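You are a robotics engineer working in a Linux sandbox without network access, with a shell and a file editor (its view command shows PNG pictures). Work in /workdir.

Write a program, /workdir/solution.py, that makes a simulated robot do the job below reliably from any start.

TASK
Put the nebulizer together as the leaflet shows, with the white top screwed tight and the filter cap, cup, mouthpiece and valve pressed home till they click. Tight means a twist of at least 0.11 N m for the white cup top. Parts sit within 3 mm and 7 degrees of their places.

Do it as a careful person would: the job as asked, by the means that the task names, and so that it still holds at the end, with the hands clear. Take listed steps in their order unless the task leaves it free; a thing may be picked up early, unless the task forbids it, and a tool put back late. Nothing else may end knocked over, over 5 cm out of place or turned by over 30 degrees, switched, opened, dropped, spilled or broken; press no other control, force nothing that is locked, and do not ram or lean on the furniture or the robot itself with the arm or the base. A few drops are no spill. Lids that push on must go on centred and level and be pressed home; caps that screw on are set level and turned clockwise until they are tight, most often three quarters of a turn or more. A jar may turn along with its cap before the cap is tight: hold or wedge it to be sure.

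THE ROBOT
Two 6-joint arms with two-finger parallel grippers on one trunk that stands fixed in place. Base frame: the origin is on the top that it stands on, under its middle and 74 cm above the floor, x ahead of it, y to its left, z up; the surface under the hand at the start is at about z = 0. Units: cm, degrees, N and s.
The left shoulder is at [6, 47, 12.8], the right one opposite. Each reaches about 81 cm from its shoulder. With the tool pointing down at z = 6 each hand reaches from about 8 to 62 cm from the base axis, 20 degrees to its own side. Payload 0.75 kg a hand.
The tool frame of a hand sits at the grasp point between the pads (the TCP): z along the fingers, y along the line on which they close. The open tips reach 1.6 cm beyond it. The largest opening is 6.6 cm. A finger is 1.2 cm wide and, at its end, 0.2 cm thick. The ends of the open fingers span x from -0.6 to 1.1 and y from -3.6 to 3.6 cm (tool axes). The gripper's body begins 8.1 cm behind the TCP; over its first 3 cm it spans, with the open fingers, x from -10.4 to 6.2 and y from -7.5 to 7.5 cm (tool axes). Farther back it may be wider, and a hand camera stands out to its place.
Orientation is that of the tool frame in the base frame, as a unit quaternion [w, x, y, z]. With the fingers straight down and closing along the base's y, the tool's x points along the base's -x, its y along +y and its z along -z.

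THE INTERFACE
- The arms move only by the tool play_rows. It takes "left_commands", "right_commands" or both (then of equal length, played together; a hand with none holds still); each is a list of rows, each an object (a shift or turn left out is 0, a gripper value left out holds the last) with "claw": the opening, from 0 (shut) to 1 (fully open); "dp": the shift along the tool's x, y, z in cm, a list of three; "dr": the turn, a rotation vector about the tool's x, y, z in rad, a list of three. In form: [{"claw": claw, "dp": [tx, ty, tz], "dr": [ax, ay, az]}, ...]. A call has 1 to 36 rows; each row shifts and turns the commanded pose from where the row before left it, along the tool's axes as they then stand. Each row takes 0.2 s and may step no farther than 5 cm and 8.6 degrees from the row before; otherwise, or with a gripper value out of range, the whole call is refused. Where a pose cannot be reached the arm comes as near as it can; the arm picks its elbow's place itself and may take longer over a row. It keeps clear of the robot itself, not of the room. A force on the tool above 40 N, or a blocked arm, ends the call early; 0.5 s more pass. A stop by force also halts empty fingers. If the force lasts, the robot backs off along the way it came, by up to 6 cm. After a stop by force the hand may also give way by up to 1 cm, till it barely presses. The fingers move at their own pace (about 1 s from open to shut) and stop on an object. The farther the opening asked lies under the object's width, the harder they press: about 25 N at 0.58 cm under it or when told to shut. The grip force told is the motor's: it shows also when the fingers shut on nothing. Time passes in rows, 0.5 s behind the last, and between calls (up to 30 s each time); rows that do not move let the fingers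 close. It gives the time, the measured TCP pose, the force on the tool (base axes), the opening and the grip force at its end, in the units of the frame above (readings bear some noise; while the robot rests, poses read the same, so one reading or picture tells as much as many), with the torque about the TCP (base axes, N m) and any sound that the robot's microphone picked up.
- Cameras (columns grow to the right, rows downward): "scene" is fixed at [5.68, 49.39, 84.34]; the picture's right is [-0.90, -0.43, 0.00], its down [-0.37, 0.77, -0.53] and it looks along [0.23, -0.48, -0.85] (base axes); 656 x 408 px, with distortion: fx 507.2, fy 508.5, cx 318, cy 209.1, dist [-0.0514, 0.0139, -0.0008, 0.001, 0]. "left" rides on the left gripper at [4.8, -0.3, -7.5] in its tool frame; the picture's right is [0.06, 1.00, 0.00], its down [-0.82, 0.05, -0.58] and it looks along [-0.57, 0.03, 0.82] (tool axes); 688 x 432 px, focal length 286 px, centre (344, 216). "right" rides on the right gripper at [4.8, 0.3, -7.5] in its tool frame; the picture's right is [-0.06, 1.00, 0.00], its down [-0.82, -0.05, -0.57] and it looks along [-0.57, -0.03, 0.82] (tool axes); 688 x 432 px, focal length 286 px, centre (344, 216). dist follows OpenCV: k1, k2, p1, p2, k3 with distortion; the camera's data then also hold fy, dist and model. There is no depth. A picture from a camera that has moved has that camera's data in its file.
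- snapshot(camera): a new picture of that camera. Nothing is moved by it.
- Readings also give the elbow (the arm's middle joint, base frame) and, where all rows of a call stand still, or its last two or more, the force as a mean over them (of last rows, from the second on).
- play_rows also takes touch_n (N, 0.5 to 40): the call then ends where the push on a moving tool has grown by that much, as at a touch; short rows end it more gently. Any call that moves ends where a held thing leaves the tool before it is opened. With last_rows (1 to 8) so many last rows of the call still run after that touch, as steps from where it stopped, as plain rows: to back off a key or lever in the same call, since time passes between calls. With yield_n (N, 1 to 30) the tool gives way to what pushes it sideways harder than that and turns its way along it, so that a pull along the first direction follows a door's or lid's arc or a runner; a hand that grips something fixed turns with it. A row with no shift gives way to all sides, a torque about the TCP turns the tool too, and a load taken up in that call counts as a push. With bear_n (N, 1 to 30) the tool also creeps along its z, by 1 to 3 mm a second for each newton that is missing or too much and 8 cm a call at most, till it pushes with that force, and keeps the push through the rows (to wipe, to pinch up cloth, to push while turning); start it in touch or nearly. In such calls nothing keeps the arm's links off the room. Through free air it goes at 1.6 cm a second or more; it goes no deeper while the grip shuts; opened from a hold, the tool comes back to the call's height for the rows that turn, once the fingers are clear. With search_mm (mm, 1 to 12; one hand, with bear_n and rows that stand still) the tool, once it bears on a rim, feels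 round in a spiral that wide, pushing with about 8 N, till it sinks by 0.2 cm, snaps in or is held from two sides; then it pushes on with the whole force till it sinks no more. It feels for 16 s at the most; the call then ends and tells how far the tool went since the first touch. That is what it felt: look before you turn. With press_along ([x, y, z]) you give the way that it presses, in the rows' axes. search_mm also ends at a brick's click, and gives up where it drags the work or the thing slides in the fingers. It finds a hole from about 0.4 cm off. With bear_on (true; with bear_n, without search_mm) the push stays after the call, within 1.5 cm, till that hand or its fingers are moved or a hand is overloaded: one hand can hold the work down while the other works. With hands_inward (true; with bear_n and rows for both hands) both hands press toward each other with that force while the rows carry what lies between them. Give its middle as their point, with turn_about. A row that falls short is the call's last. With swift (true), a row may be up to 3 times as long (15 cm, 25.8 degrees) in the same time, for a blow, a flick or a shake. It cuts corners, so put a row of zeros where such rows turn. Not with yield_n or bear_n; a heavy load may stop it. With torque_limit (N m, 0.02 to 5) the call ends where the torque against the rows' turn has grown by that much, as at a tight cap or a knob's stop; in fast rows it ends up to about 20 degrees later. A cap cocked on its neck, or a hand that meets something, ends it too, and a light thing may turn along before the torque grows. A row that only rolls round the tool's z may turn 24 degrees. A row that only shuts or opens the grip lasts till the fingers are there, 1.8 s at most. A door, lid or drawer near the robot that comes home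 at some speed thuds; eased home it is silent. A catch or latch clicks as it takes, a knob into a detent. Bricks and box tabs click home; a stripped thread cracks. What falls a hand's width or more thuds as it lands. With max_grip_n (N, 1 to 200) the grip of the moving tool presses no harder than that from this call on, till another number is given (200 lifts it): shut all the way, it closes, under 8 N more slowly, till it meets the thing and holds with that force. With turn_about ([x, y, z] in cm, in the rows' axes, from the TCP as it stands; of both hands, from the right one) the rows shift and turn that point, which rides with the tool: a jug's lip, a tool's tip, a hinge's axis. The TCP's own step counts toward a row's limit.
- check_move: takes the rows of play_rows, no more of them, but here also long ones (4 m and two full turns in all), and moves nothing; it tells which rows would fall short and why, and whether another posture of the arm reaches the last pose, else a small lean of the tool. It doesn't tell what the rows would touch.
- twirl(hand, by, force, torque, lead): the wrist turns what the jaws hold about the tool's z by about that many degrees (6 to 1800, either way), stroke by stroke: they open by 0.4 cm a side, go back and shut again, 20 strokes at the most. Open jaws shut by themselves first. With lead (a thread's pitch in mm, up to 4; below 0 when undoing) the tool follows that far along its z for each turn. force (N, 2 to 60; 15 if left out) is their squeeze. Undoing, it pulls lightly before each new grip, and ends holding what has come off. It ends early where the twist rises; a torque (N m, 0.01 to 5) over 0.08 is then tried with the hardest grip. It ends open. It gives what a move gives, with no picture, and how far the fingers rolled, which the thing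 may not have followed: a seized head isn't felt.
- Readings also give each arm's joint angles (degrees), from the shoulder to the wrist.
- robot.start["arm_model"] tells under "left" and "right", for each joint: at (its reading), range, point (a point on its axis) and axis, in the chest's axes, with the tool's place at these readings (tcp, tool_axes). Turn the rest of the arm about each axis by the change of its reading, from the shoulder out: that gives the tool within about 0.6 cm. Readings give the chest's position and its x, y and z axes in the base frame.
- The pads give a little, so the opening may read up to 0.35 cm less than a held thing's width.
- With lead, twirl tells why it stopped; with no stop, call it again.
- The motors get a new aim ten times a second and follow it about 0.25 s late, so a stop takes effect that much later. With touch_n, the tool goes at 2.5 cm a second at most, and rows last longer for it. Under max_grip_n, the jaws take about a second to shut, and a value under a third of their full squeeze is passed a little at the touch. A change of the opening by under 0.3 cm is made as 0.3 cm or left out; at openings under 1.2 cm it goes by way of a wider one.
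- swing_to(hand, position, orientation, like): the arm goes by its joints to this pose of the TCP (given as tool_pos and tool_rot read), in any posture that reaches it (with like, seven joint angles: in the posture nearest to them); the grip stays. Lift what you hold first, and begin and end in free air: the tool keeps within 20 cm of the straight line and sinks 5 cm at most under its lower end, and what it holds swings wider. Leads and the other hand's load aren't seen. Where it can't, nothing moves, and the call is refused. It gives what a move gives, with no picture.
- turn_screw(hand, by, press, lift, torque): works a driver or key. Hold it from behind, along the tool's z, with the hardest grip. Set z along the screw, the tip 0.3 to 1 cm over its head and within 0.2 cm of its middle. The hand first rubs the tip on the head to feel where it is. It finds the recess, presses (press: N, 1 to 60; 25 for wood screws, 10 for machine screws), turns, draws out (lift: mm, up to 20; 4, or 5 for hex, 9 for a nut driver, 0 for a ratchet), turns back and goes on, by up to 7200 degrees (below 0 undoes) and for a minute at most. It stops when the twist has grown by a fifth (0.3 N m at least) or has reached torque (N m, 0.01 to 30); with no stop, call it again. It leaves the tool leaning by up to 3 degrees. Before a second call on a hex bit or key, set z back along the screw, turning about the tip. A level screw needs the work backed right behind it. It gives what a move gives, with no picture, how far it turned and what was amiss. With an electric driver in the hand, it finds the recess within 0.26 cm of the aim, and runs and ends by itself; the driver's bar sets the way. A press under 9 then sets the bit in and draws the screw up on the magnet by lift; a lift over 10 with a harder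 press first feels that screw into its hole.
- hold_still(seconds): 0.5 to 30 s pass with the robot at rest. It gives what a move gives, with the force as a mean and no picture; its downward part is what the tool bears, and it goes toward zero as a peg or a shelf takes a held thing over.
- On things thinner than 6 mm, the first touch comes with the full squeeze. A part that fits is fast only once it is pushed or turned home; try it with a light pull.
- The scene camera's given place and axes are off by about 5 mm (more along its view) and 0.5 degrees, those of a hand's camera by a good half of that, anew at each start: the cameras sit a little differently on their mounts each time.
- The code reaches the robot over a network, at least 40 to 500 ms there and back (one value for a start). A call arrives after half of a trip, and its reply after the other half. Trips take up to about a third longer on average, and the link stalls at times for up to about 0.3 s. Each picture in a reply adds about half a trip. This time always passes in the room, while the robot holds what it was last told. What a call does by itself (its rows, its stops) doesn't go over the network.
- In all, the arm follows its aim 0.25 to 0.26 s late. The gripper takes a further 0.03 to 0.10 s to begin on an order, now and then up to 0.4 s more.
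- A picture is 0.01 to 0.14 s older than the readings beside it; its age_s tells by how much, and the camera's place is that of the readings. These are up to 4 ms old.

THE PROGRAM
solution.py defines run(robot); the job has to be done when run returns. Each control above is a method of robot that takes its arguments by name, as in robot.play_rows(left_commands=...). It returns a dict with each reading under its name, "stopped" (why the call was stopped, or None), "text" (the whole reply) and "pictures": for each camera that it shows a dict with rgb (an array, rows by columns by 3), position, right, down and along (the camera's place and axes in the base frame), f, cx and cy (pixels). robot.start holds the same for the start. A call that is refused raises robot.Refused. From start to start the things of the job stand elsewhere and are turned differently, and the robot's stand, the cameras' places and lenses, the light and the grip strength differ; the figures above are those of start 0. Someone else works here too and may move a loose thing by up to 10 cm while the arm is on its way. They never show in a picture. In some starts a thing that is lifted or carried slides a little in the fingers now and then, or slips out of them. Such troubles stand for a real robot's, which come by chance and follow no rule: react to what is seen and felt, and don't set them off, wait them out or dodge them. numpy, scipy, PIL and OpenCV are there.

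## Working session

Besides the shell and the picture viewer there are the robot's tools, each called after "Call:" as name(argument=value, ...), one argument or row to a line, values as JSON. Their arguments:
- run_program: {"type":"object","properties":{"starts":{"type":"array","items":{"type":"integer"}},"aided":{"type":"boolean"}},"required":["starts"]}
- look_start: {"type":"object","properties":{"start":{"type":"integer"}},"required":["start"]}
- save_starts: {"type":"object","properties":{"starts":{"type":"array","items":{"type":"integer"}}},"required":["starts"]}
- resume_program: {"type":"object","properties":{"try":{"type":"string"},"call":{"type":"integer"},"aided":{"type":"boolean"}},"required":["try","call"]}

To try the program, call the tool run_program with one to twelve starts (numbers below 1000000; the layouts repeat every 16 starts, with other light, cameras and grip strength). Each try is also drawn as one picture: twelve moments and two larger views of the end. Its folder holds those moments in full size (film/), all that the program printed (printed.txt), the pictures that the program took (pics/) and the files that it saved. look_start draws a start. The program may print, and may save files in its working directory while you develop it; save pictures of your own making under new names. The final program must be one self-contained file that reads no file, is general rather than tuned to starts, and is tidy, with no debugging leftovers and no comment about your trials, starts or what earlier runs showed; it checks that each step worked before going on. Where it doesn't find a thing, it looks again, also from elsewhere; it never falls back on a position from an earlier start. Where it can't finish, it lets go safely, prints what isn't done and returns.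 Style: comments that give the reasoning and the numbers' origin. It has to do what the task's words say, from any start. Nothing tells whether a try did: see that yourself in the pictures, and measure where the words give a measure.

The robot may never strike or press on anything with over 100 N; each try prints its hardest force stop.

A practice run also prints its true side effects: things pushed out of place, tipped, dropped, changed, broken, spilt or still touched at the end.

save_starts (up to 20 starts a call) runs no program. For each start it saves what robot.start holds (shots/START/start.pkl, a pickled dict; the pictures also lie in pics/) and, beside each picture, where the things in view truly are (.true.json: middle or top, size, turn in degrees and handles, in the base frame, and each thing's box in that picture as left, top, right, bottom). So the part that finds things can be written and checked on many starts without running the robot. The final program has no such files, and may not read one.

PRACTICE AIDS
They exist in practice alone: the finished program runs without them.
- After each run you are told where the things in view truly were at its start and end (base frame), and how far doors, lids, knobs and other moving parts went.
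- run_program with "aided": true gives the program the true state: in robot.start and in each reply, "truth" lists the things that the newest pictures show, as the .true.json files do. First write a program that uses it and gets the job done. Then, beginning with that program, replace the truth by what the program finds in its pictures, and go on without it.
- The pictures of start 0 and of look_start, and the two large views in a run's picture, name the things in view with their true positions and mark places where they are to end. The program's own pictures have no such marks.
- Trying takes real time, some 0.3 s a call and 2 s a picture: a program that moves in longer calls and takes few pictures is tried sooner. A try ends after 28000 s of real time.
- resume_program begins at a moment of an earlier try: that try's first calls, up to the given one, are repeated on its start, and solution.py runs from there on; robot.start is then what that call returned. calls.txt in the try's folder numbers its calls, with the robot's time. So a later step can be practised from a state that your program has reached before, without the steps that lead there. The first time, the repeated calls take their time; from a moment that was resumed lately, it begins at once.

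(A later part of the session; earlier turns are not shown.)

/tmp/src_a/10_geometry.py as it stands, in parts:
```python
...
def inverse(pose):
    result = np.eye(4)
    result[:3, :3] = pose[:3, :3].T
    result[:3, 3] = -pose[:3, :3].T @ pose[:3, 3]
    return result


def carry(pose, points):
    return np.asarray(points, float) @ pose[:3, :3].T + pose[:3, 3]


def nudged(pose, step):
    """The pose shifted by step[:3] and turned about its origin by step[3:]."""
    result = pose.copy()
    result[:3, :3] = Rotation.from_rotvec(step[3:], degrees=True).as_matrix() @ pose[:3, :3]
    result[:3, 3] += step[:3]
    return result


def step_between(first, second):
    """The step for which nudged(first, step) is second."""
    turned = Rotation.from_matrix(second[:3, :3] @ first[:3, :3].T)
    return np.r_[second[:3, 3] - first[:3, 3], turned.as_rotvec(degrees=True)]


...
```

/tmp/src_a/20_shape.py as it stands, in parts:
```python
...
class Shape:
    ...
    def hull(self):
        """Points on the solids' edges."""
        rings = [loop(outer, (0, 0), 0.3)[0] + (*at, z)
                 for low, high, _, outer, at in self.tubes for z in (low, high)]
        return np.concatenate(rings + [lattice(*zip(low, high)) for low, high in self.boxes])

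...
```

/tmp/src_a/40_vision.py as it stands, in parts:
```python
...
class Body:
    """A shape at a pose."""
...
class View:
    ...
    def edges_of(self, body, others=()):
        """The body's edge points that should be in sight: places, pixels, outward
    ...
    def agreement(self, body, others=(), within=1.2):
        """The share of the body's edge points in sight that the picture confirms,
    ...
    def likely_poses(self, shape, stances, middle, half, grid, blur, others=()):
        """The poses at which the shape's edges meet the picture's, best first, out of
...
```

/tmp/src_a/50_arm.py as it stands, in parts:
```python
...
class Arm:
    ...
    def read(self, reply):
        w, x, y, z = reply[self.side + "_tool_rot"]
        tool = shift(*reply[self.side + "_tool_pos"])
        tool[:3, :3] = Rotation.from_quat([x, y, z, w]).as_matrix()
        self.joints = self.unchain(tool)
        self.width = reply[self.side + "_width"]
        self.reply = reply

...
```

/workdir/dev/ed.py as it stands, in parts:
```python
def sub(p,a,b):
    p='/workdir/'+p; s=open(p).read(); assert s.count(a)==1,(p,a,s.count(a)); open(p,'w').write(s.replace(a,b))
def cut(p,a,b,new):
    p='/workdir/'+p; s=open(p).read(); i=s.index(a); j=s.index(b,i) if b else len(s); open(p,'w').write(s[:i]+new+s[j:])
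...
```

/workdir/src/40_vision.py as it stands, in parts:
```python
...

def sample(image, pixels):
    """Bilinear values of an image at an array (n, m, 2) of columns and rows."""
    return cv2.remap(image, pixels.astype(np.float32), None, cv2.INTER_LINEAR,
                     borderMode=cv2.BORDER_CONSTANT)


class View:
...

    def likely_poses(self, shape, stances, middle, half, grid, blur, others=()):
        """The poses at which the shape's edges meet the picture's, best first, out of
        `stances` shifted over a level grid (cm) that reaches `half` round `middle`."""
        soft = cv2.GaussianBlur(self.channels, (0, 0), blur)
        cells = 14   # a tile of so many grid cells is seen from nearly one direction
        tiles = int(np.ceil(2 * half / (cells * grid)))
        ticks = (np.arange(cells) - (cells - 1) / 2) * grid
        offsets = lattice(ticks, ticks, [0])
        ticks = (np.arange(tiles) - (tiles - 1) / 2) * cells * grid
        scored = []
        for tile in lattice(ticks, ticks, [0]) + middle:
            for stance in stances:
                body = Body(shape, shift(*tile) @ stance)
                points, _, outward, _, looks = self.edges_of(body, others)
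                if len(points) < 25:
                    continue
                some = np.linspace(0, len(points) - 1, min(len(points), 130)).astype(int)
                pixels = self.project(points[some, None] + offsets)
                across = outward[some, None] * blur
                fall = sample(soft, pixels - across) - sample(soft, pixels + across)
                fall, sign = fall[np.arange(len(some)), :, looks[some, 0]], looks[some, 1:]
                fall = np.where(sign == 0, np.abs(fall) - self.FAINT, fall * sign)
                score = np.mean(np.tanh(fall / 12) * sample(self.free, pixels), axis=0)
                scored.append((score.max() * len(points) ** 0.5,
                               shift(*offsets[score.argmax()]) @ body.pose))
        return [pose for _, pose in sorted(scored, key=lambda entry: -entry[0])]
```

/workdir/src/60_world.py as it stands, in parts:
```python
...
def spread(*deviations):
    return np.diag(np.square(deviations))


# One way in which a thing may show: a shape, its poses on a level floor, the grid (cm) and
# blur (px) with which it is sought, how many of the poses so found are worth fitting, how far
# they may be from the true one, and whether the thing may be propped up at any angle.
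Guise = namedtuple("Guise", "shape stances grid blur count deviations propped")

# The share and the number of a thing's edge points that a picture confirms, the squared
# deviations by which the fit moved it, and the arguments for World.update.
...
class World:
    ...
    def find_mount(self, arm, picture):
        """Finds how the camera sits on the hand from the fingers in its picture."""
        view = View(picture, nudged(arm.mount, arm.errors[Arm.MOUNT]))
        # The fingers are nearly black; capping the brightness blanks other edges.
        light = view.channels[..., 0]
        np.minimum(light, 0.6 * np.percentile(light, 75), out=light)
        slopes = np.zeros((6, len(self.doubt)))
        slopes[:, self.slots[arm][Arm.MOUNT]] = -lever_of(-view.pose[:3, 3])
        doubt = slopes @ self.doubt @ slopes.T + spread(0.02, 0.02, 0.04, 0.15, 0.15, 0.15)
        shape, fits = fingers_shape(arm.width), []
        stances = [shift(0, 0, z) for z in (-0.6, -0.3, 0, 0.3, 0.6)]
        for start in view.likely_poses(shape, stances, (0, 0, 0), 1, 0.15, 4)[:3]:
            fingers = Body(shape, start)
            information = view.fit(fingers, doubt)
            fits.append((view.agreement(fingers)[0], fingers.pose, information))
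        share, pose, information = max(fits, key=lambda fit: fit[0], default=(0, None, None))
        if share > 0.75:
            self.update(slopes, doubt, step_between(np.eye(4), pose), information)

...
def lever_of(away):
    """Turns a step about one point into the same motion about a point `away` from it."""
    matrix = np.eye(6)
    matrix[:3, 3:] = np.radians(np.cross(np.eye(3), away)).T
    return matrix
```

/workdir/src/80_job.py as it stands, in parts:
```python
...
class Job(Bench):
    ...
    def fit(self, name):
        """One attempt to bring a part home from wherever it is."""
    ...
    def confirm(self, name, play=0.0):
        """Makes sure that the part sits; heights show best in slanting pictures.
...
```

```bash
cd /workdir && cat src/70_plan.py src/10_geometry.py; cat dev/e12.py dev/e13.py dev/build.py
```

```text
# --------------------------------------------------------------------------
# Choosing how to hold the hand.
# --------------------------------------------------------------------------

# Points on one finger, with its pad at y = 0: on three edges, closest together at the tip,
# and on the knuckle, which stands out as far as the gripper's body.
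FINGER = np.concatenate([
    *(FINGER_OUTLINE[corner] + np.outer(np.linspace(0, 1, 9) ** 1.5, root - FINGER_OUTLINE[corner])
      for corner, root in ((1, (-3.5, 1.0, -8.1)), (2, (1.75, 0.3, -3.2)), (3, (2.5, 4.0, -8.1)))),
    lattice((-1.5, 0, 1.5), (2, 3.1, 4.2), (-3.0, -5.5))])


def hand_at(point, yaw, pitch):
    """The tool's pose with the fingertips at the point, the camera looking along `yaw`,
    and the fingers leaning that way from straight down by `pitch`."""
    return shift(*point) @ turn("z", yaw) @ turn("y", 180 - pitch) @ shift(*-PINCH)


def upright(pose):
    return shift(*pose[:3, 3]) @ turn("z", heading(pose[:, 0]))


def awkwardness(world, arm, tool, width, rise=0.0, skip=()):
    """A cost for holding the tool there and lifting it by `rise`; infinite if the arm
    can't, or if the hand would touch anything but `skip`."""
    high = shift(0, 0, rise) @ tool
    if np.linalg.norm(carry(high, (0, 0, -arm.hand)) - arm.shoulder) > arm.upper + arm.fore + 2:
        return np.inf
    palm = carry(tool, PALM)
    fingers = carry(tool, np.concatenate([(FINGER + (0, width / 2, 0)) * (1, side, 1)
                                          for side in (1, -1)]))
    # The robot's trunk stands on the origin, and each arm's foot under its shoulder.
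    room = min(world.clearance(palm, skip), palm[:, 2].min() - 0.5,
               np.hypot(*palm[:, :2].T).min() - 7,
               np.hypot(*(palm - arm.shoulder)[:, :2].T).min() - 11)
    gap = min(world.clearance(fingers, skip), fingers[:, 2].min() + 0.1)
    if room < 0.8 or gap < 0.2:
        return np.inf
    postures = np.array([arm.joints_for(tool), arm.joints_for(high)])
    if not all(arm.can_hold(joints) for joints in postures) or np.ptp(postures, axis=0).max() > 60:
        return np.inf
    elbow, wrist = postures[:, 2].min() - arm.crank, postures[:, 4].min()
    return (2 / room ** 2 + 0.3 / (gap + 0.3) ** 2 + (25 / elbow) ** 3 + (15 / wrist) ** 2
            + np.sum((postures[0, [3, 4, 5]] / (100, 150, 150)) ** 4))


def opening(name):
    """With this opening the fingers pass over the part with room to spare."""
    return min(PARTS[name].width + 1.6, 1.85 * PARTS[name].width, WIDEST)


def taking_cost(world, arm, tool, name, skip):
    """The awkwardness of lifting a part. The fingers must not catch a tray's rim as they shut."""
    cost = awkwardness(world, arm, tool, opening(name), 3, skip)
    shut = cost < np.inf and awkwardness(world, arm, tool, PARTS[name].width, 3, [name])
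    return max(cost, shut)


def best_grasp(world, name, source, places):
    """The cheapest way to take the part from `source` to one of `places`:
    cost, arm, the tool's pose in the part's frame, and the place, turned as need be."""
    part, width, options = PARTS[name], opening(name), [(np.inf, None, None, None)]
    yaws = np.arange(0, 360, 10)
    if name == "mouthpiece":   # the spout has to pass between the fingers
        yaws = yaws[np.abs(wrapped(yaws - 90, 180)) <= 20]
    turns = yaws[None, :] - yaws[:, None]
    barred = np.where(turns % (part.period or 10), np.inf, 0)
    for pitch in (0, 10, -10, 20, -20, 28, 36, 44):
        leaning = (pitch / 22) ** 2
        if leaning > min(option[0] for option in options):
            break
        grasps = [hand_at((0, 0, part.pinch), yaw, pitch) for yaw in yaws]
        for arm in world.arms:
            taking = np.array([taking_cost(world, arm, source @ grasp, name, [name])
                               for grasp in grasps])
            if taking.min() == np.inf:
                continue
            for place in places:
                giving = [awkwardness(world, arm, place @ grasp, width, part.entry + 1, [name])
                          for grasp in grasps]
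                costs = leaning + taking[:, None] + giving + barred
                take, give = np.unravel_index(costs.argmin(), costs.shape)
                turned = place @ turn("z", turns[take, give])
                options.append((costs.min(), arm, grasps[take], turned))
    return min(options, key=lambda option: option[0])


def cheapest(options, purpose):
    cost, *choice = min(options, key=lambda option: option[0], default=[np.inf])
    if cost == np.inf:
        raise OutOfReach(f"no hand can get near enough {purpose}")
    return choice


LEANS = np.arange(-56, 49, 8)   # as far as the hand can lean before it meets the table


def holds_on(world, name):
    """The ways to take a part however it lies: cost, arm, the tool's pose in the part's frame.
    Round a part on its side the hand may also roll sideways, away from what is next to it."""
    pose, floor = world.things[name].pose, world.things[name].hull()[:, 2].min()
    for (rank, height), yaw, roll, pitch in product(enumerate(HOLDS[name]), range(0, 360, 30),
                                                    range(-32, 33, 16), LEANS):
        point = carry(pose, height * UP) - 0.15 * UP   # a little below its axis
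        tool = (shift(*point) @ turn("z", heading(pose[:, 2]) + yaw) @ turn("x", roll)
                @ hand_at((0, 0, 0), 0, pitch))
        grasp = inverse(pose) @ tool
        askew = 0.25 < abs(grasp[2, 1]) < 0.97   # the pads are flat neither on sides nor on ends
        on_spout = name == "mouthpiece" and rank == 0 and abs(grasp[1, 1]) > 0.35
        grounded = roll and point[2] - abs(tool[2, 1]) * opening(name) / 2 < floor + 0.2
        for arm in () if askew or on_spout or grounded else world.arms:
            cost = taking_cost(world, arm, tool, name, [])
            if cost < np.inf:
                yield cost + rank + (roll / 10) ** 2 + (pitch / 50) ** 2, arm, grasp


def best_putting(world, name, holds):
    """With which of the holds to put a part on a free spot of a tray, as upright as can be:
    the arm, the tool's pose in the part's frame, and the part's new pose.

    Leaning the hand from one side to the other rights a part that lies on its side.
    One that is upside down, or hemmed in, is first laid on its side in the open."""
    spots = [spot for tray in TRAYS if tray in world.things for spot
             in carry(world.things[tray].pose, lattice((-4, 0, 4), (-4, 0, 4), [TRAY_FLOOR]))]
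    shape, width, takes, options = fallen_shape(name), opening(name), {}, []
    for (taking, arm, grasp), lean in product(holds, LEANS):
        tilt = tilt_of(hand_at((0, 0, 0), 0, lean) @ inverse(grasp))
        steady = tilt < 15 or name == "mouthpiece"   # beyond that, all topple that have no spout
        cost = taking + (tilt / 4 if steady else 12 + abs(tilt - 90) / 4) + (lean / 50) ** 2
        if cost < takes.get((arm, lean), [np.inf])[0]:
            takes[arm, lean] = cost, grasp
    for (arm, lean), (cost, grasp) in sorted(takes.items(), key=lambda take: take[1][0]):
        if any(option[0] < cost for option in options):
            break
        for spot, yaw in product(spots, range(0, 360, 30)):
            put = Body(shape, hand_at(spot, yaw, lean) @ inverse(grasp))
            put.pose = put.resting(spot[2])
            room = world.clearance(put.hull(), [name])
            if room > 1:
                giving = awkwardness(world, arm, put.pose @ grasp, width, 3, [name])
                if giving < np.inf and tilt_of(put.pose) > 65:   # it will be taken again
                    again = hand_at(carry(put.pose @ grasp, PINCH), heading(-put.pose[:, 2]), 48)
                    giving += min(awkwardness(world, arm, again, width, 3, [name]), 10)
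                options.append((cost + giving + 4 / room, arm, grasp, put.pose))
    return cheapest(options, f"to stand the {name} on a tray")


def best_reach(world, point, width, swings, name):
    """The arm, yaw and pitch with which to work on a point from as steep as can be,
    leaving the hand room to swing about it by the given angles."""
    options = []
    for arm in world.arms:
        for yaw in heading(point - arm.shoulder) + np.arange(-90, 91, 15):
            for pitch in (0, 5, 10, 15, 20, 26):
                tools = [hand_at(point, yaw + swing, pitch) for swing in swings]
                cost = max(awkwardness(world, arm, tool, width, 2, [name]) for tool in tools)
                options.append((cost + (pitch / 10) ** 2, arm, yaw, pitch))
    return cheapest(options, f"to fasten the {name}")


def best_viewpoint(world, point, distance, slant, aside):
    """The arm and the tool's pose for a look at the point, at least `slant` off the
    vertical, and about `aside` off the line from the shoulder."""
    options = []
    for arm in world.arms:
        outward = heading(point - arm.shoulder)
        for yaw in np.arange(-90, 91, 10):
            for pitch in (-10, 0, 12, 25, 38):
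                # 17 degrees off the tool's axis lies the middle of what the fingers leave free.
                ray = turn("z", outward + yaw) @ turn("y", -max(slant, pitch + 17))
                pose = (hand_at(point + distance * ray[:3, 2], outward + yaw, pitch)
                        @ shift(*PINCH - arm.mount[:3, 3]))
                cost = awkwardness(world, arm, pose, WIDEST) + (pitch / 25) ** 2
                options.append((cost + ((yaw - aside) / 20) ** 2, arm, pose))
    return cheapest(options, "to look")


"""Puts the nebulizer together in the leaflet's order: air filter, filter cap, cup,
baffle, white top, mouthpiece and valve.

The parts fit with a millimetre or two of play, while the fingertips lie several
millimetres and degrees from where they are read. So the work goes by the hand cameras.
Models of the things are laid on the edges in each picture, and a Kalman filter learns
from these fits both where the things stand and how each arm's readings err. The same
pictures tell how a part lies in the fingers, and whether anything has been moved.

A part counts as home once the pictures show it on its seat and, if it has to be fast,
its click was heard or its tight twist was felt. Till then the step is tried again from
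wherever the part has got to.
"""

import copy
from collections import namedtuple
from contextlib import suppress
from functools import partial
from itertools import product

import cv2
import numpy as np
from scipy.spatial.transform import Rotation

UP = np.array([0.0, 0.0, 1.0])


# --------------------------------------------------------------------------
# Geometry. Poses are 4 x 4 matrices; lengths are in cm, angles in degrees.
# --------------------------------------------------------------------------

def shift(x, y, z):
    pose = np.eye(4)
    pose[:3, 3] = x, y, z
    return pose


def turn(axis, degrees):
    """A turn about "x", "y" or "z"."""
    i, j = {"x": (1, 2), "y": (2, 0), "z": (0, 1)}[axis]
    cos, sin = np.cos(np.radians(degrees)), np.sin(np.radians(degrees))
    pose = np.eye(4)
    pose[i, i], pose[i, j], pose[j, i], pose[j, j] = cos, -sin, sin, cos
    return pose


def inverse(pose):
    result = np.eye(4)
    result[:3, :3] = pose[:3, :3].T
    result[:3, 3] = -pose[:3, :3].T @ pose[:3, 3]
    return result


def carry(pose, points):
    return np.asarray(points, float) @ pose[:3, :3].T + pose[:3, 3]


def nudged(pose, step):
    """The pose shifted by step[:3] and turned about its origin by step[3:]."""
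    result = pose.copy()
    result[:3, :3] = Rotation.from_rotvec(step[3:], degrees=True).as_matrix() @ pose[:3, :3]
    result[:3, 3] += step[:3]
    return result


def step_between(first, second):
    """The step for which nudged(first, step) is second."""
    turned = Rotation.from_matrix(second[:3, :3] @ first[:3, :3].T)
    return np.r_[second[:3, 3] - first[:3, 3], turned.as_rotvec(degrees=True)]


def step_count(step, length, angle):
    """Into how many pieces a step must be cut to keep each under a length and an angle."""
    return int(max(np.linalg.norm(step[:3]) / length, np.linalg.norm(step[3:]) / angle)) + 1


def heading(vector):
    return float(np.degrees(np.arctan2(vector[1], vector[0])))


def tilt_of(pose):
    return float(np.degrees(np.arccos(np.clip(pose[2, 2], -1, 1))))


def wrapped(angle, period=360.0):
    return (angle + period / 2) % period - period / 2


def lattice(xs, ys, zs):
    return np.array([(x, y, z) for x in xs for y in ys for z in zs], float)


def unit(vectors):
    return vectors / (np.linalg.norm(vectors, axis=-1, keepdims=True) + 1e-12)



_go = Job.go
def go(self, arm, pose):
    if not hasattr(self, 'todrop'):
        self.rng = np.random.default_rng(int(abs(self.world.robot.start['right_tool_pos'][0]) * 1000 + self.world.robot.start['pictures']['left']['f'] * 100))
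        self.todrop = set(self.rng.permutation(list(PARTS))[:2]); log('TODROP', self.todrop); print(*self.todrop)
    if arm.load and arm.load.name in self.todrop:
        name = arm.load.name; self.todrop.discard(name); f = self.rng.uniform(-0.3, 0.8)
        p = nudged(arm.tool, step_between(arm.tool, pose) * np.clip(f, 0, 1)); high = self.safe_height(arm)
        p[2, 3] = high if f > 0 else high + f * 3.3 * (high - arm.tool[2, 3])
        arm.travel(arm.raised(p), high if f > 0 else 0)
        log('DROP', name, round(f, 2), (arm.tool @ arm.load.pose)[:3, 3])
        arm.jaws(min(PARTS[name].width + 0.5, WIDEST)); arm.jaws(0); arm.send([])
    _go(self, arm, pose)
Job.go = go

# data hook: pictures of standing and of dropped parts from several sides
def main(robot):
    job = Job(robot); job.survey()
    rng = np.random.default_rng(int(abs(robot.start['right_tool_pos'][0]) * 1000 + robot.start['pictures']['left']['f'] * 100))
    def truth(name):
        t = None
        for e in LOG:
            for x in e[2].get('truth') or []:
                if TRUE_NAMES.get(x['name']) == name: t = x
        return t
    def record(name):
        c = np.array(truth(name)['centre']); ids = []
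        for k, (d, slant, aside) in enumerate([(22, 0, 0), (20, 0, -30), (20, 38, -40), (20, 38, 40), (20, 0, 30)]):
            p = c + rng.normal(0, 0.6, 3) if k else c * (1, 1, 0) + rng.normal(0, 3, 3) * (1, 1, 0)
            job.look_at(p, d, slant, aside); ids.append(max(KEPT))
        log('CASE', name, *ids)
    names = list(rng.permutation(list(PARTS)))
    for name in set(names[:2]) | {'cup'}:
        with suppress(Trouble): record(name)
    for name in names:
        try:
            job.sought = set(PARTS)
            if name not in job.things or name in job.missed: continue
            _, arm, grasp, _ = best_grasp(job.world, name, job.things[name].pose, [job.things[name].pose])
            if arm is None: continue
            job.pick(arm, name, grasp)
            f = rng.uniform(-0.4, 0.7); high = job.safe_height(arm) + 3; p = arm.tool.copy()
            p[:2, 3] += (job.seat(name)[:2, 3] - p[:2, 3]) * max(f, 0)
            p[2, 3] = high if f > 0 else high + f * 2.4 * (high - arm.tool[2, 3])
            arm.travel(arm.raised(p), high if f > 0 else 0)
            log('DROP', name, round(f, 2)); arm.load = None
            arm.jaws(min(PARTS[name].width + 0.5, WIDEST)); arm.jaws(WIDEST); arm.rise(7); job.park(arm)
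            robot.snapshot(camera='scene'); t = truth(name); print(name, t['tilt'], end='; ')
            room = Shape(); room.tube(*t['foot_top_z'], SOLID, 3); job.world.reserved[name] = Body(room, shift(*t['centre'][:2], 0))
            record(name)
        except Trouble as t:
            log('TROUBLE', t); job.recover(name)
"""python3 dev/build.py [main.py ...]  -> solution.py ; with --final strips #DEV lines"""
import sys,glob
final='--final' in sys.argv; extra=[a for a in sys.argv[1:] if not a.startswith('--')]
files=sorted(glob.glob('/workdir/src/[0-9]*.py'))+([] if final else ['/workdir/dev/rec.py'])+extra
s=''.join(open(f).read() for f in files)
if final: s=''.join(l for l in s.splitlines(True) if '#DEV' not in l)
open('/workdir/solution.py','w').write(s.rstrip('\n')+'\n'); compile(s,'solution.py','exec'); print(len(s.splitlines()),'lines')
```

```bash
cd /workdir && cat src/50_arm.py; ls runs | tail -80 | tr '\n' ' '; ls /tmp/g1 /tmp/j1 | wc -l
```

```text
# --------------------------------------------------------------------------
# The arms.
# --------------------------------------------------------------------------

PINCH = np.array([0.25, 0.0, 1.5])   # where the fingertips hold a thing, in the tool's frame
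WIDEST = 6.6
# Points on the gripper's body and the wrist, from the robot's description.
PALM = np.r_[lattice(np.linspace(-10.4, 6.2, 8), np.linspace(-7.5, 7.5, 7), (-8.1, -11.5)),
             lattice((-4, 0, 4), (-4, 0, 4), (-15, -19, -23))]


class Trouble(Exception):
    """A step did not go as it should."""


class OutOfReach(Trouble):
    """No hand can get there; nothing has moved."""


class Hopeless(Trouble):
    """Trying again would not help."""


def camera_pose(picture):
    pose = shift(*picture["position"])
    axes = np.transpose([picture["right"], picture["down"], picture["along"]])
    pose[:3, :3] = Rotation.from_matrix(axes).as_matrix()
    return pose


class Load(Body):
    """A part in the fingers, in the tool's frame. It is to go on its seat turned by `yaw`."""

    def __init__(self, name, shape, pose, yaw):
        super().__init__(shape, pose)
        self.name, self.yaw = name, yaw
        self.settled = pose   # where it lay after it last slid
        self.refusals = 0


class Arm:
    """One arm. Poses given to it and taken from it are true ones: `errors`, which
    the World keeps up to date from the pictures, tell how they differ from readings."""

    # Standard deviations of the errors, from the robot's description: six joint
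    # offsets, the sag of six joints under the hand's weight, the shoulder's place,
    # the camera's step on its mount, and a step of the tool that these leave over.
    ERRORS = np.r_[0.7, 0.8, 0.8, 2.5, 2.5, 2.5, 0.01, 0.6, 0.8, 0.5, 0.8, 0.01, 0.6, 0.3, 0.15,
                   0.3, 0.3, 0.3, 0.3, 0.3, 0.3, 0.025, 0.025, 0.025, 0.08, 0.08, 0.1]
    MOUNT, REST = slice(15, 21), slice(21, 27)
    # Degrees by which friction keeps each joint behind its command, unloaded and for each
    # unit of burden: a little under the true dead band, so that no move overshoots.
    FRICTION = np.array([[0.1, 0.55, 0.37, 0.15, 0.25, 0.2], [0, 0.38, 0, 0, 0, 0]])
    STIFFNESS = np.array([43, 265, 227, 10, 45, 10])   # N m per rad

    def __init__(self, robot, side):
        self.robot, self.side = robot, side
        model = robot.start["arm_model"][side]
        joints = [0, 1, 3, 4, 5, 6]   # the third of the seven listed is rigid
        points = np.array(model["point"])[joints] + robot.start["chest position"]
        tool = shift(*np.add(model["tcp"], robot.start["chest position"]))
        tool[:3, :3] = Rotation.from_matrix(np.transpose(model["tool_axes"])).as_matrix()
        self.limits = np.array(model["range"])[joints] + (2, -2)
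        self.mirror = np.sign(model["axis"][0][2])
        self.shoulder = points[1]
        links = np.diff([points[1], points[2], points[4], tool[:3, 3]], axis=0)
        self.upper, self.fore, self.hand = np.linalg.norm(links, axis=1)
        self.crank = np.degrees(np.arccos(links[0, 2] / self.upper)) * np.sign(
            links[0, :2] @ links[1, :2]) - model["at"][1]
        self.mount = inverse(tool) @ camera_pose(robot.start["pictures"][side])
        self.errors = np.zeros(len(self.ERRORS))
        self.load = None
        self.fence = None        # a thing too tall to pass over
        self.clicked = False     # whether the part in work was heard to click home
        self.read(robot.start)
        self.aim = self.joints   # the joints' command
        self.lag = np.zeros(6)   # by how much it leads them against friction

    def chain(self, joints):
        """The tool's pose by the readings, and each joint's axis and a point on it."""
        swung = shift(*self.shoulder) @ turn("z", self.mirror * joints[0])
        elbow = swung @ turn("y", joints[1] + self.crank) @ shift(0, 0, self.upper)
        wrist = (elbow @ turn("y", joints[2] - self.crank - 90) @ shift(self.fore, 0, 0)
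                 @ turn("x", self.mirror * joints[3]))
        tool = (wrist @ turn("y", joints[4] + 90) @ turn("z", self.mirror * joints[5])
                @ shift(0, 0, self.hand))
        axes = np.array([self.mirror * UP, swung[:3, 1], swung[:3, 1], self.mirror * wrist[:3, 0],
                         wrist[:3, 1], self.mirror * tool[:3, 2]])
        return tool, axes, np.array([swung, swung, elbow, wrist, wrist, wrist])[:, :3, 3]

    def unchain(self, tool):
        """The joints that read as this tool pose; the elbow is straight if it is too far."""
        wrist = tool[:3, 3] - self.hand * tool[:3, 2] - self.shoulder
        span = min(np.linalg.norm(wrist), self.upper + self.fore - 1e-6)
        lean = np.degrees(np.arctan2(np.hypot(wrist[0], wrist[1]), wrist[2]))
        links = np.array([self.upper, self.fore])
        cosines = (links ** 2 + span ** 2 - links[::-1] ** 2) / (2 * links * span)
        at_shoulder, at_wrist = np.degrees(np.arccos(np.clip(cosines, -1, 1)))
        second = lean - at_shoulder - self.crank
        forearm = turn("z", heading(wrist)) @ turn("y", lean + at_wrist - 90)
        local = forearm[:3, :3].T @ tool[:3, :3]
        return np.array([
            self.mirror * heading(wrist), second, lean + at_wrist - second,
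            self.mirror * heading((-local[2, 2], local[1, 2])),
            np.degrees(np.arccos(np.clip(local[0, 2], -1, 1))),
            self.mirror * heading((-local[0, 0], local[0, 1]))])

    def burden(self, joints):
        """Each joint's lever on the hand's weight, which acts some 12 cm behind the TCP,
        in units of a usual 50 cm."""
        tool, axes, points = self.chain(joints)
        return -np.cross(axes, carry(tool, (0, 0, -12)) - points)[:, 2] / 50

    def winding(self):
        """For each joint, the rad by which it gives to each N on the fingertips,
        and the cm that these move for each rad."""
        tool, axes, points = self.chain(self.joints + self.errors[:6])
        levers = np.cross(axes, carry(tool, PINCH) - points)
        return levers / 100 / self.STIFFNESS[:, None], levers

    def true_tool(self, joints, errors):
        tool = self.chain(joints + errors[:6] + errors[6:12] * self.burden(joints))[0]
        return nudged(shift(*errors[12:15]) @ tool, errors[self.REST])

    def true_camera(self, errors):
        return self.true_tool(self.joints, errors) @ nudged(self.mount, errors[self.MOUNT])

    @property
    def tool(self):
        return self.true_tool(self.joints, self.errors)

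    def joints_for(self, tool):
        """The joint readings at which the tool truly has this pose."""
        read = tool
        for _ in range(3):
            read = nudged(read, step_between(self.true_tool(self.unchain(read), self.errors), tool))
        return self.unchain(read)

    def can_hold(self, joints, bend=25, spare=5):
        """Whether the joints are in range with `spare` degrees to go, and the elbow and the
        wrist bent enough to move the tool in any direction. Near full stretch the readings
        also err irregularly."""
        lowest, highest = self.limits.T
        return bool(np.all((joints - spare > lowest) & (joints + spare < highest))
                    and min(joints[2] - self.crank, joints[4]) > bend)

    def read(self, reply):
        w, x, y, z = reply[self.side + "_tool_rot"]
        tool = shift(*reply[self.side + "_tool_pos"])
        tool[:3, :3] = Rotation.from_quat([x, y, z, w]).as_matrix()
        self.joints = self.unchain(tool)
        self.width = reply[self.side + "_width"]
        self.reply = reply

    def play(self, rows, **options):
        try:
            self.read(self.robot.play_rows(**{self.side + "_commands": rows}, **options))
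        except self.robot.Refused as refusal:
            raise Trouble(f"the robot refused a move ({refusal})") from refusal
        sounds = self.reply.get("heard") or ""
        self.clicked = (self.clicked or "snap" in sounds) and "pop" not in sounds
        return self.reply["stopped"]

    def send(self, aims, rest=1):
        """Moves the command through these joint angles. Returns why it stopped, if it did."""
        rows = []
        for aim in aims:
            step = step_between(np.eye(4), inverse(self.chain(self.aim)[0]) @ self.chain(aim)[0])
            count = step_count(step, 4.5, 8)   # a row may step 5 cm and 8.6 degrees
            poses = [nudged(np.eye(4), step * k / count) for k in range(count + 1)]
            for here, there in zip(poses, poses[1:]):
                row = step_between(np.eye(4), inverse(here) @ there)
                rows.append({"dp": row[:3].tolist(), "dr": np.radians(row[3:]).tolist()})
            self.aim = aim
        rows += [{}] * rest
        for first in range(0, len(rows), 36):
            stopped = self.play(rows[first:first + 36])
            if stopped:   # the robot then takes the measured pose as its command
                self.aim, self.lag = self.joints, np.zeros(6)
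                break
        if self.load and (self.width < 0.5 * PARTS[self.load.name].width
                          or "left the tool" in (stopped or "")):
            name, self.load = self.load.name, None
            raise Trouble(f"the {name} slipped out of the fingers")
        return stopped

    def follow(self, path, free=True, push=0):
        """Takes the joints along a path, bearing down with `push` N. The command leads each
        joint by its friction. In free air, where the joints came to rest tells where the
        command stands, which the robot does not report."""
        if free:
            self.aim = self.aim + 0.6 * (self.joints + self.lag - self.aim)
        aims, before, wound = [], self.joints, np.degrees(self.winding()[0] @ UP) * -push
        for joints in path:
            friction = self.FRICTION[0] + self.FRICTION[1] * np.abs(self.burden(joints))
            self.lag = np.clip(self.lag + 6 * (joints - before), -friction, friction)
            aims.append(joints + self.lag + wound)
            before = joints
        if self.send(aims):
            raise Trouble(f"the {self.side} hand met something")

    def line(self, first, last, pace):
        """Joints along the straight line between two poses, `pace` cm apart at most.
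        Where a joint is at the end of its range, the tool leaves the line a little."""
        step = step_between(first, last)
        count = step_count(step, pace, 5)
        return [np.clip(self.joints_for(nudged(first, step * k / count)), *self.limits.T)
                for k in range(1, count + 1)]

    def move(self, pose, pace=1.0, **options):
        if not self.can_hold(self.joints_for(pose), bend=3, spare=-1):
            raise OutOfReach(f"the {self.side} arm cannot reach far enough")
        self.follow(self.line(self.tool, pose, pace), **options)

    def line_up(self, pose):
        """Friction leaves each move off by up to a millimetre or two, by chance. So the
        move is repeated till the tool has come to rest within 0.6 mm sideways."""
        for _ in range(3):
            if np.hypot(*step_between(pose, self.tool)[:2]) > 0.06:
                self.move(pose)

    def rise(self, height):
        above = self.raised(self.tool, self.tool[2, 3] + height)
        self.follow(self.line(self.tool, above, 0.8), free=False)

    def raised(self, pose, height=0.0):
        """The pose at that height or above, drawn in as far as the arm's length
        and the fence ask."""
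        pose = shift(0, 0, max(height - pose[2, 3], 0)) @ pose
        inward = shift(*unit((self.shoulder - pose[:3, 3]) * (1, 1, 0)))
        for _ in range(20):
            fenced = self.fence and self.fence.distance(carry(pose, PALM)) < 0.8
            if self.joints_for(pose)[2] - self.crank > 20 and not fenced:
                break
            pose = inward @ pose
        return pose

    def travel(self, pose, height):
        """Rises, swings over joint by joint, which keeps each in its range, and sinks."""
        first, last = self.raised(self.tool, height), self.raised(pose, height)
        start, end = self.joints_for(first), self.joints_for(last)
        stations = [self.tool, first]
        for joints in np.linspace(start, end, int(np.abs(end - start).max() / 15) + 2)[1:]:
            stations.append(self.raised(self.true_tool(joints, self.errors), height))
        stations.append(pose)
        self.follow([joints for here, there in zip(stations, stations[1:])
                     for joints in self.line(here, there, 2.2)])

    def bear_down(self, most, deepest):
        """Presses down harder and harder, till a click is heard, the force is `most` N
        or the fingertips have sunk by `deepest` cm, and eases off again.

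        A command that merely lay lower would bend the soft wrist aside. So each joint
        is wound up by its share of a downward force, and of a level force that undoes
        most of the fingertips' drift. The winding also tells the force more steadily
        than the motors do, though friction takes up to 12 N of it."""
        start, clicked = carry(self.tool, PINCH), self.clicked
        for _ in range(most // 3 + 8):
            winding, levers = self.winding()
            give = levers.T @ winding   # cm per N
            wound = np.radians(self.aim - self.joints - self.lag)
            force = -np.linalg.solve(give, wound @ levers)[2]
            *drift, rise = carry(self.tool, PINCH) - start
            log('   push', carry(self.tool, PINCH) - start, round(force, 1), self.reply.get(self.side + '_mean force'), self.width)  #DEV
            if (self.clicked != clicked or force > most or -rise > deepest
                    or self.reply[self.side + "_force"][2] > 36):   # the robot stops at 40 N
                break
            back = np.linalg.solve(give[:2, :2], drift) * -0.8
            down = 3.5 * max(1 - np.dot(drift, drift) / 0.25 ** 2, 0)
            more = np.degrees(winding @ np.r_[back, -down])
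            if self.send([self.aim + more / 2, self.aim + more], rest=2):
                break
        self.relax()

    def relax(self):
        """Brings the command back to where the joints are."""
        self.lag = np.zeros(6)
        self.send(np.linspace(self.aim, self.joints, 4)[1:])

    def jaws(self, width, **options):
        self.play([{"claw": float(np.clip(width / WIDEST, 0, 1))}, {}], **options)


034_start220 034_start221 034_start222 034_start223 034_start224 034_start225 034_start226 034_start227 034_start228 034_start229 034_start230 034_start231 035_start224 036_start224 037_start224 038_start229 039_start176 039_start179 039_start181 039_start182 039_start183 039_start184 039_start186 039_start187 040_start232 040_start233 040_start234 040_start235 040_start236 040_start237 040_start238 040_start239 040_start240 040_start241 040_start242 040_start243 043_start161 043_start232 043_start238 043_start239 044_start161 044_start232 044_start238 044_start239 045_start244 045_start245 045_start246 045_start247 045_start248 045_start249 045_start250 045_start251 045_start252 045_start253 045_start254 045_start255 046_start256 046_start257 046_start258 046_start259 046_start260 046_start261 046_start262 046_start263 046_start264 046_start265 046_start266 046_start267 047_start100 047_start101 047_start102 047_start103 047_start104 047_start105 047_start106 047_start107 047_start108 047_start109 047_start110 047_start111 209
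```

```bash
cd /workdir/dev && cat ed.py && cat > /tmp/p1.py <<'EOF'
import sys; sys.path.insert(0,'/workdir/dev')
from ed import *
# --- vision: several pictures at once
s=open(V).read()
s=s.rstrip('\n')+'''


# A body as several pictures show it: its merit, and the share of its edges that they confirm.
Guess = namedtuple("Guess", "merit share body")


def reconciled(views, body, others):
    """The guess that a loose part leads to when it is fitted to all the pictures at once.
    It may at first be off by half a grid step and half the turn between two stances.
    The pictures may differ by what is left of the arms' errors, some 0.8 mm and 1 degree."""
    for size in (1, 1, 0.3):
        lever = lever_of(body.pose[:3, 3] - body.hull().mean(0))
        doubt = lever @ spread(0.3, 0.3, 0.3, 7, 7, 7) @ lever.T * size ** 2
        discord = lever @ spread(0.08, 0.08, 0.08, 1, 1, 1) @ lever.T
        weight, pull = np.linalg.inv(doubt), np.zeros(6)
        for view in views:
            seen = Body(body.shape, body.pose)
            information = view.fit(seen, doubt + discord, others)
            discount = np.linalg.inv(np.eye(6) + information @ discord)
            weight += discount @ information
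            pull += (discount @ (information + np.linalg.inv(doubt + discord))
                     @ step_between(body.pose, seen.pose))
        body = Body(body.shape, nudged(body.pose, np.linalg.solve(weight, pull)))
    found = due = whole = 1e-9
    for view in views:
        seen = Body(body.shape, body.pose)
        view.fit(seen, discord, others)
        share, count = view.agreement(seen, others)
        found += count
        due += count / share if count else len(view.edges_of(seen, others)[0])
        whole += body.shape.outline(carry(inverse(seen.pose), view.pose[:3, 3]))[3].sum()
    # An edge that is not there says more than one that is. And a part that
    # is largely hidden could be mistaken for much else.
    return Guess(found - 1.5 * (due - found), found / max(due, whole / 1.6), body)


def guesses_from(views, guise, middle, half, others):
    """The ways in which a loose part might lie within a level square, best first."""
    def outline(body):
        return np.r_[body.hull().min(0), body.hull().max(0), 2 * body.pose[:3, 2]]
    singles = [reconciled([view], Body(guise.shape, pose), others) for view in views
               for pose in view.likely_poses(guise, middle, half, others)]
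    distinct = []
    for guess in sorted(singles, key=lambda guess: -guess.merit):
        if len(distinct) < 0.4 * guise.count and all(
                np.abs(outline(guess.body) - outline(body)).max() > 0.5 for body in distinct):
            distinct.append(guess.body)
    return [reconciled(views, body, others) for body in distinct]


'''
open(V,'w').write(s)
sub(V,'''    def likely_poses(self, shape, stances, middle, half, grid, blur, others=()):
        """The poses at which the shape's edges meet the picture's, best first, out of
        `stances` shifted over a level grid (cm) that reaches `half` round `middle`."""
''','''    def likely_poses(self, guise, middle, half, others=()):
        """The poses at which a shape's edges best meet the picture's, out of its
        stances shifted over a level grid that reaches `half` round `middle`."""
        shape, stances, grid, blur, count = guise
''')
sub(V,"sorted(scored, key=lambda entry: -entry[0])]","sorted(scored, key=lambda entry: -entry[0])[:count]]")
sub(V,'''def sample(image''','''# One way in which a thing may show: a shape, its poses on a level floor, the grid (cm) and
# blur (px) with which it is sought, and how many of the poses so found are worth fitting.
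Guise = namedtuple("Guise", "shape stances grid blur count")


def sample(image''')
cut(W,"# One way in which a thing may show","# The share and the number","")
sub(W,"view.likely_poses(shape, stances, (0, 0, 0), 1, 0.15, 4)[:3]","view.likely_poses(Guise(shape, stances, 0.15, 4, 3), (0, 0, 0), 1)")
EOF
grep -n "def cut" -A8 ed.py
```

```text
def sub(p,a,b):
    p='/workdir/'+p; s=open(p).read(); assert s.count(a)==1,(p,a,s.count(a)); open(p,'w').write(s.replace(a,b))
def cut(p,a,b,new):
    p='/workdir/'+p; s=open(p).read(); i=s.index(a); j=s.index(b,i) if b else len(s); open(p,'w').write(s[:i]+new+s[j:])
G,S,M,T,V,A,W,P,J=('src/'+n+'.py' for n in '10_geometry 20_shape 30_models 35_parts 40_vision 50_arm 60_world 70_plan 80_job'.split())
3:def cut(p,a,b,new):
4-    p='/workdir/'+p; s=open(p).read(); i=s.index(a); j=s.index(b,i) if b else len(s); open(p,'w').write(s[:i]+new+s[j:])
5-G,S,M,T,V,A,W,P,J=('src/'+n+'.py' for n in '10_geometry 20_shape 30_models 35_parts 40_vision 50_arm 60_world 70_plan 80_job'.split())
```

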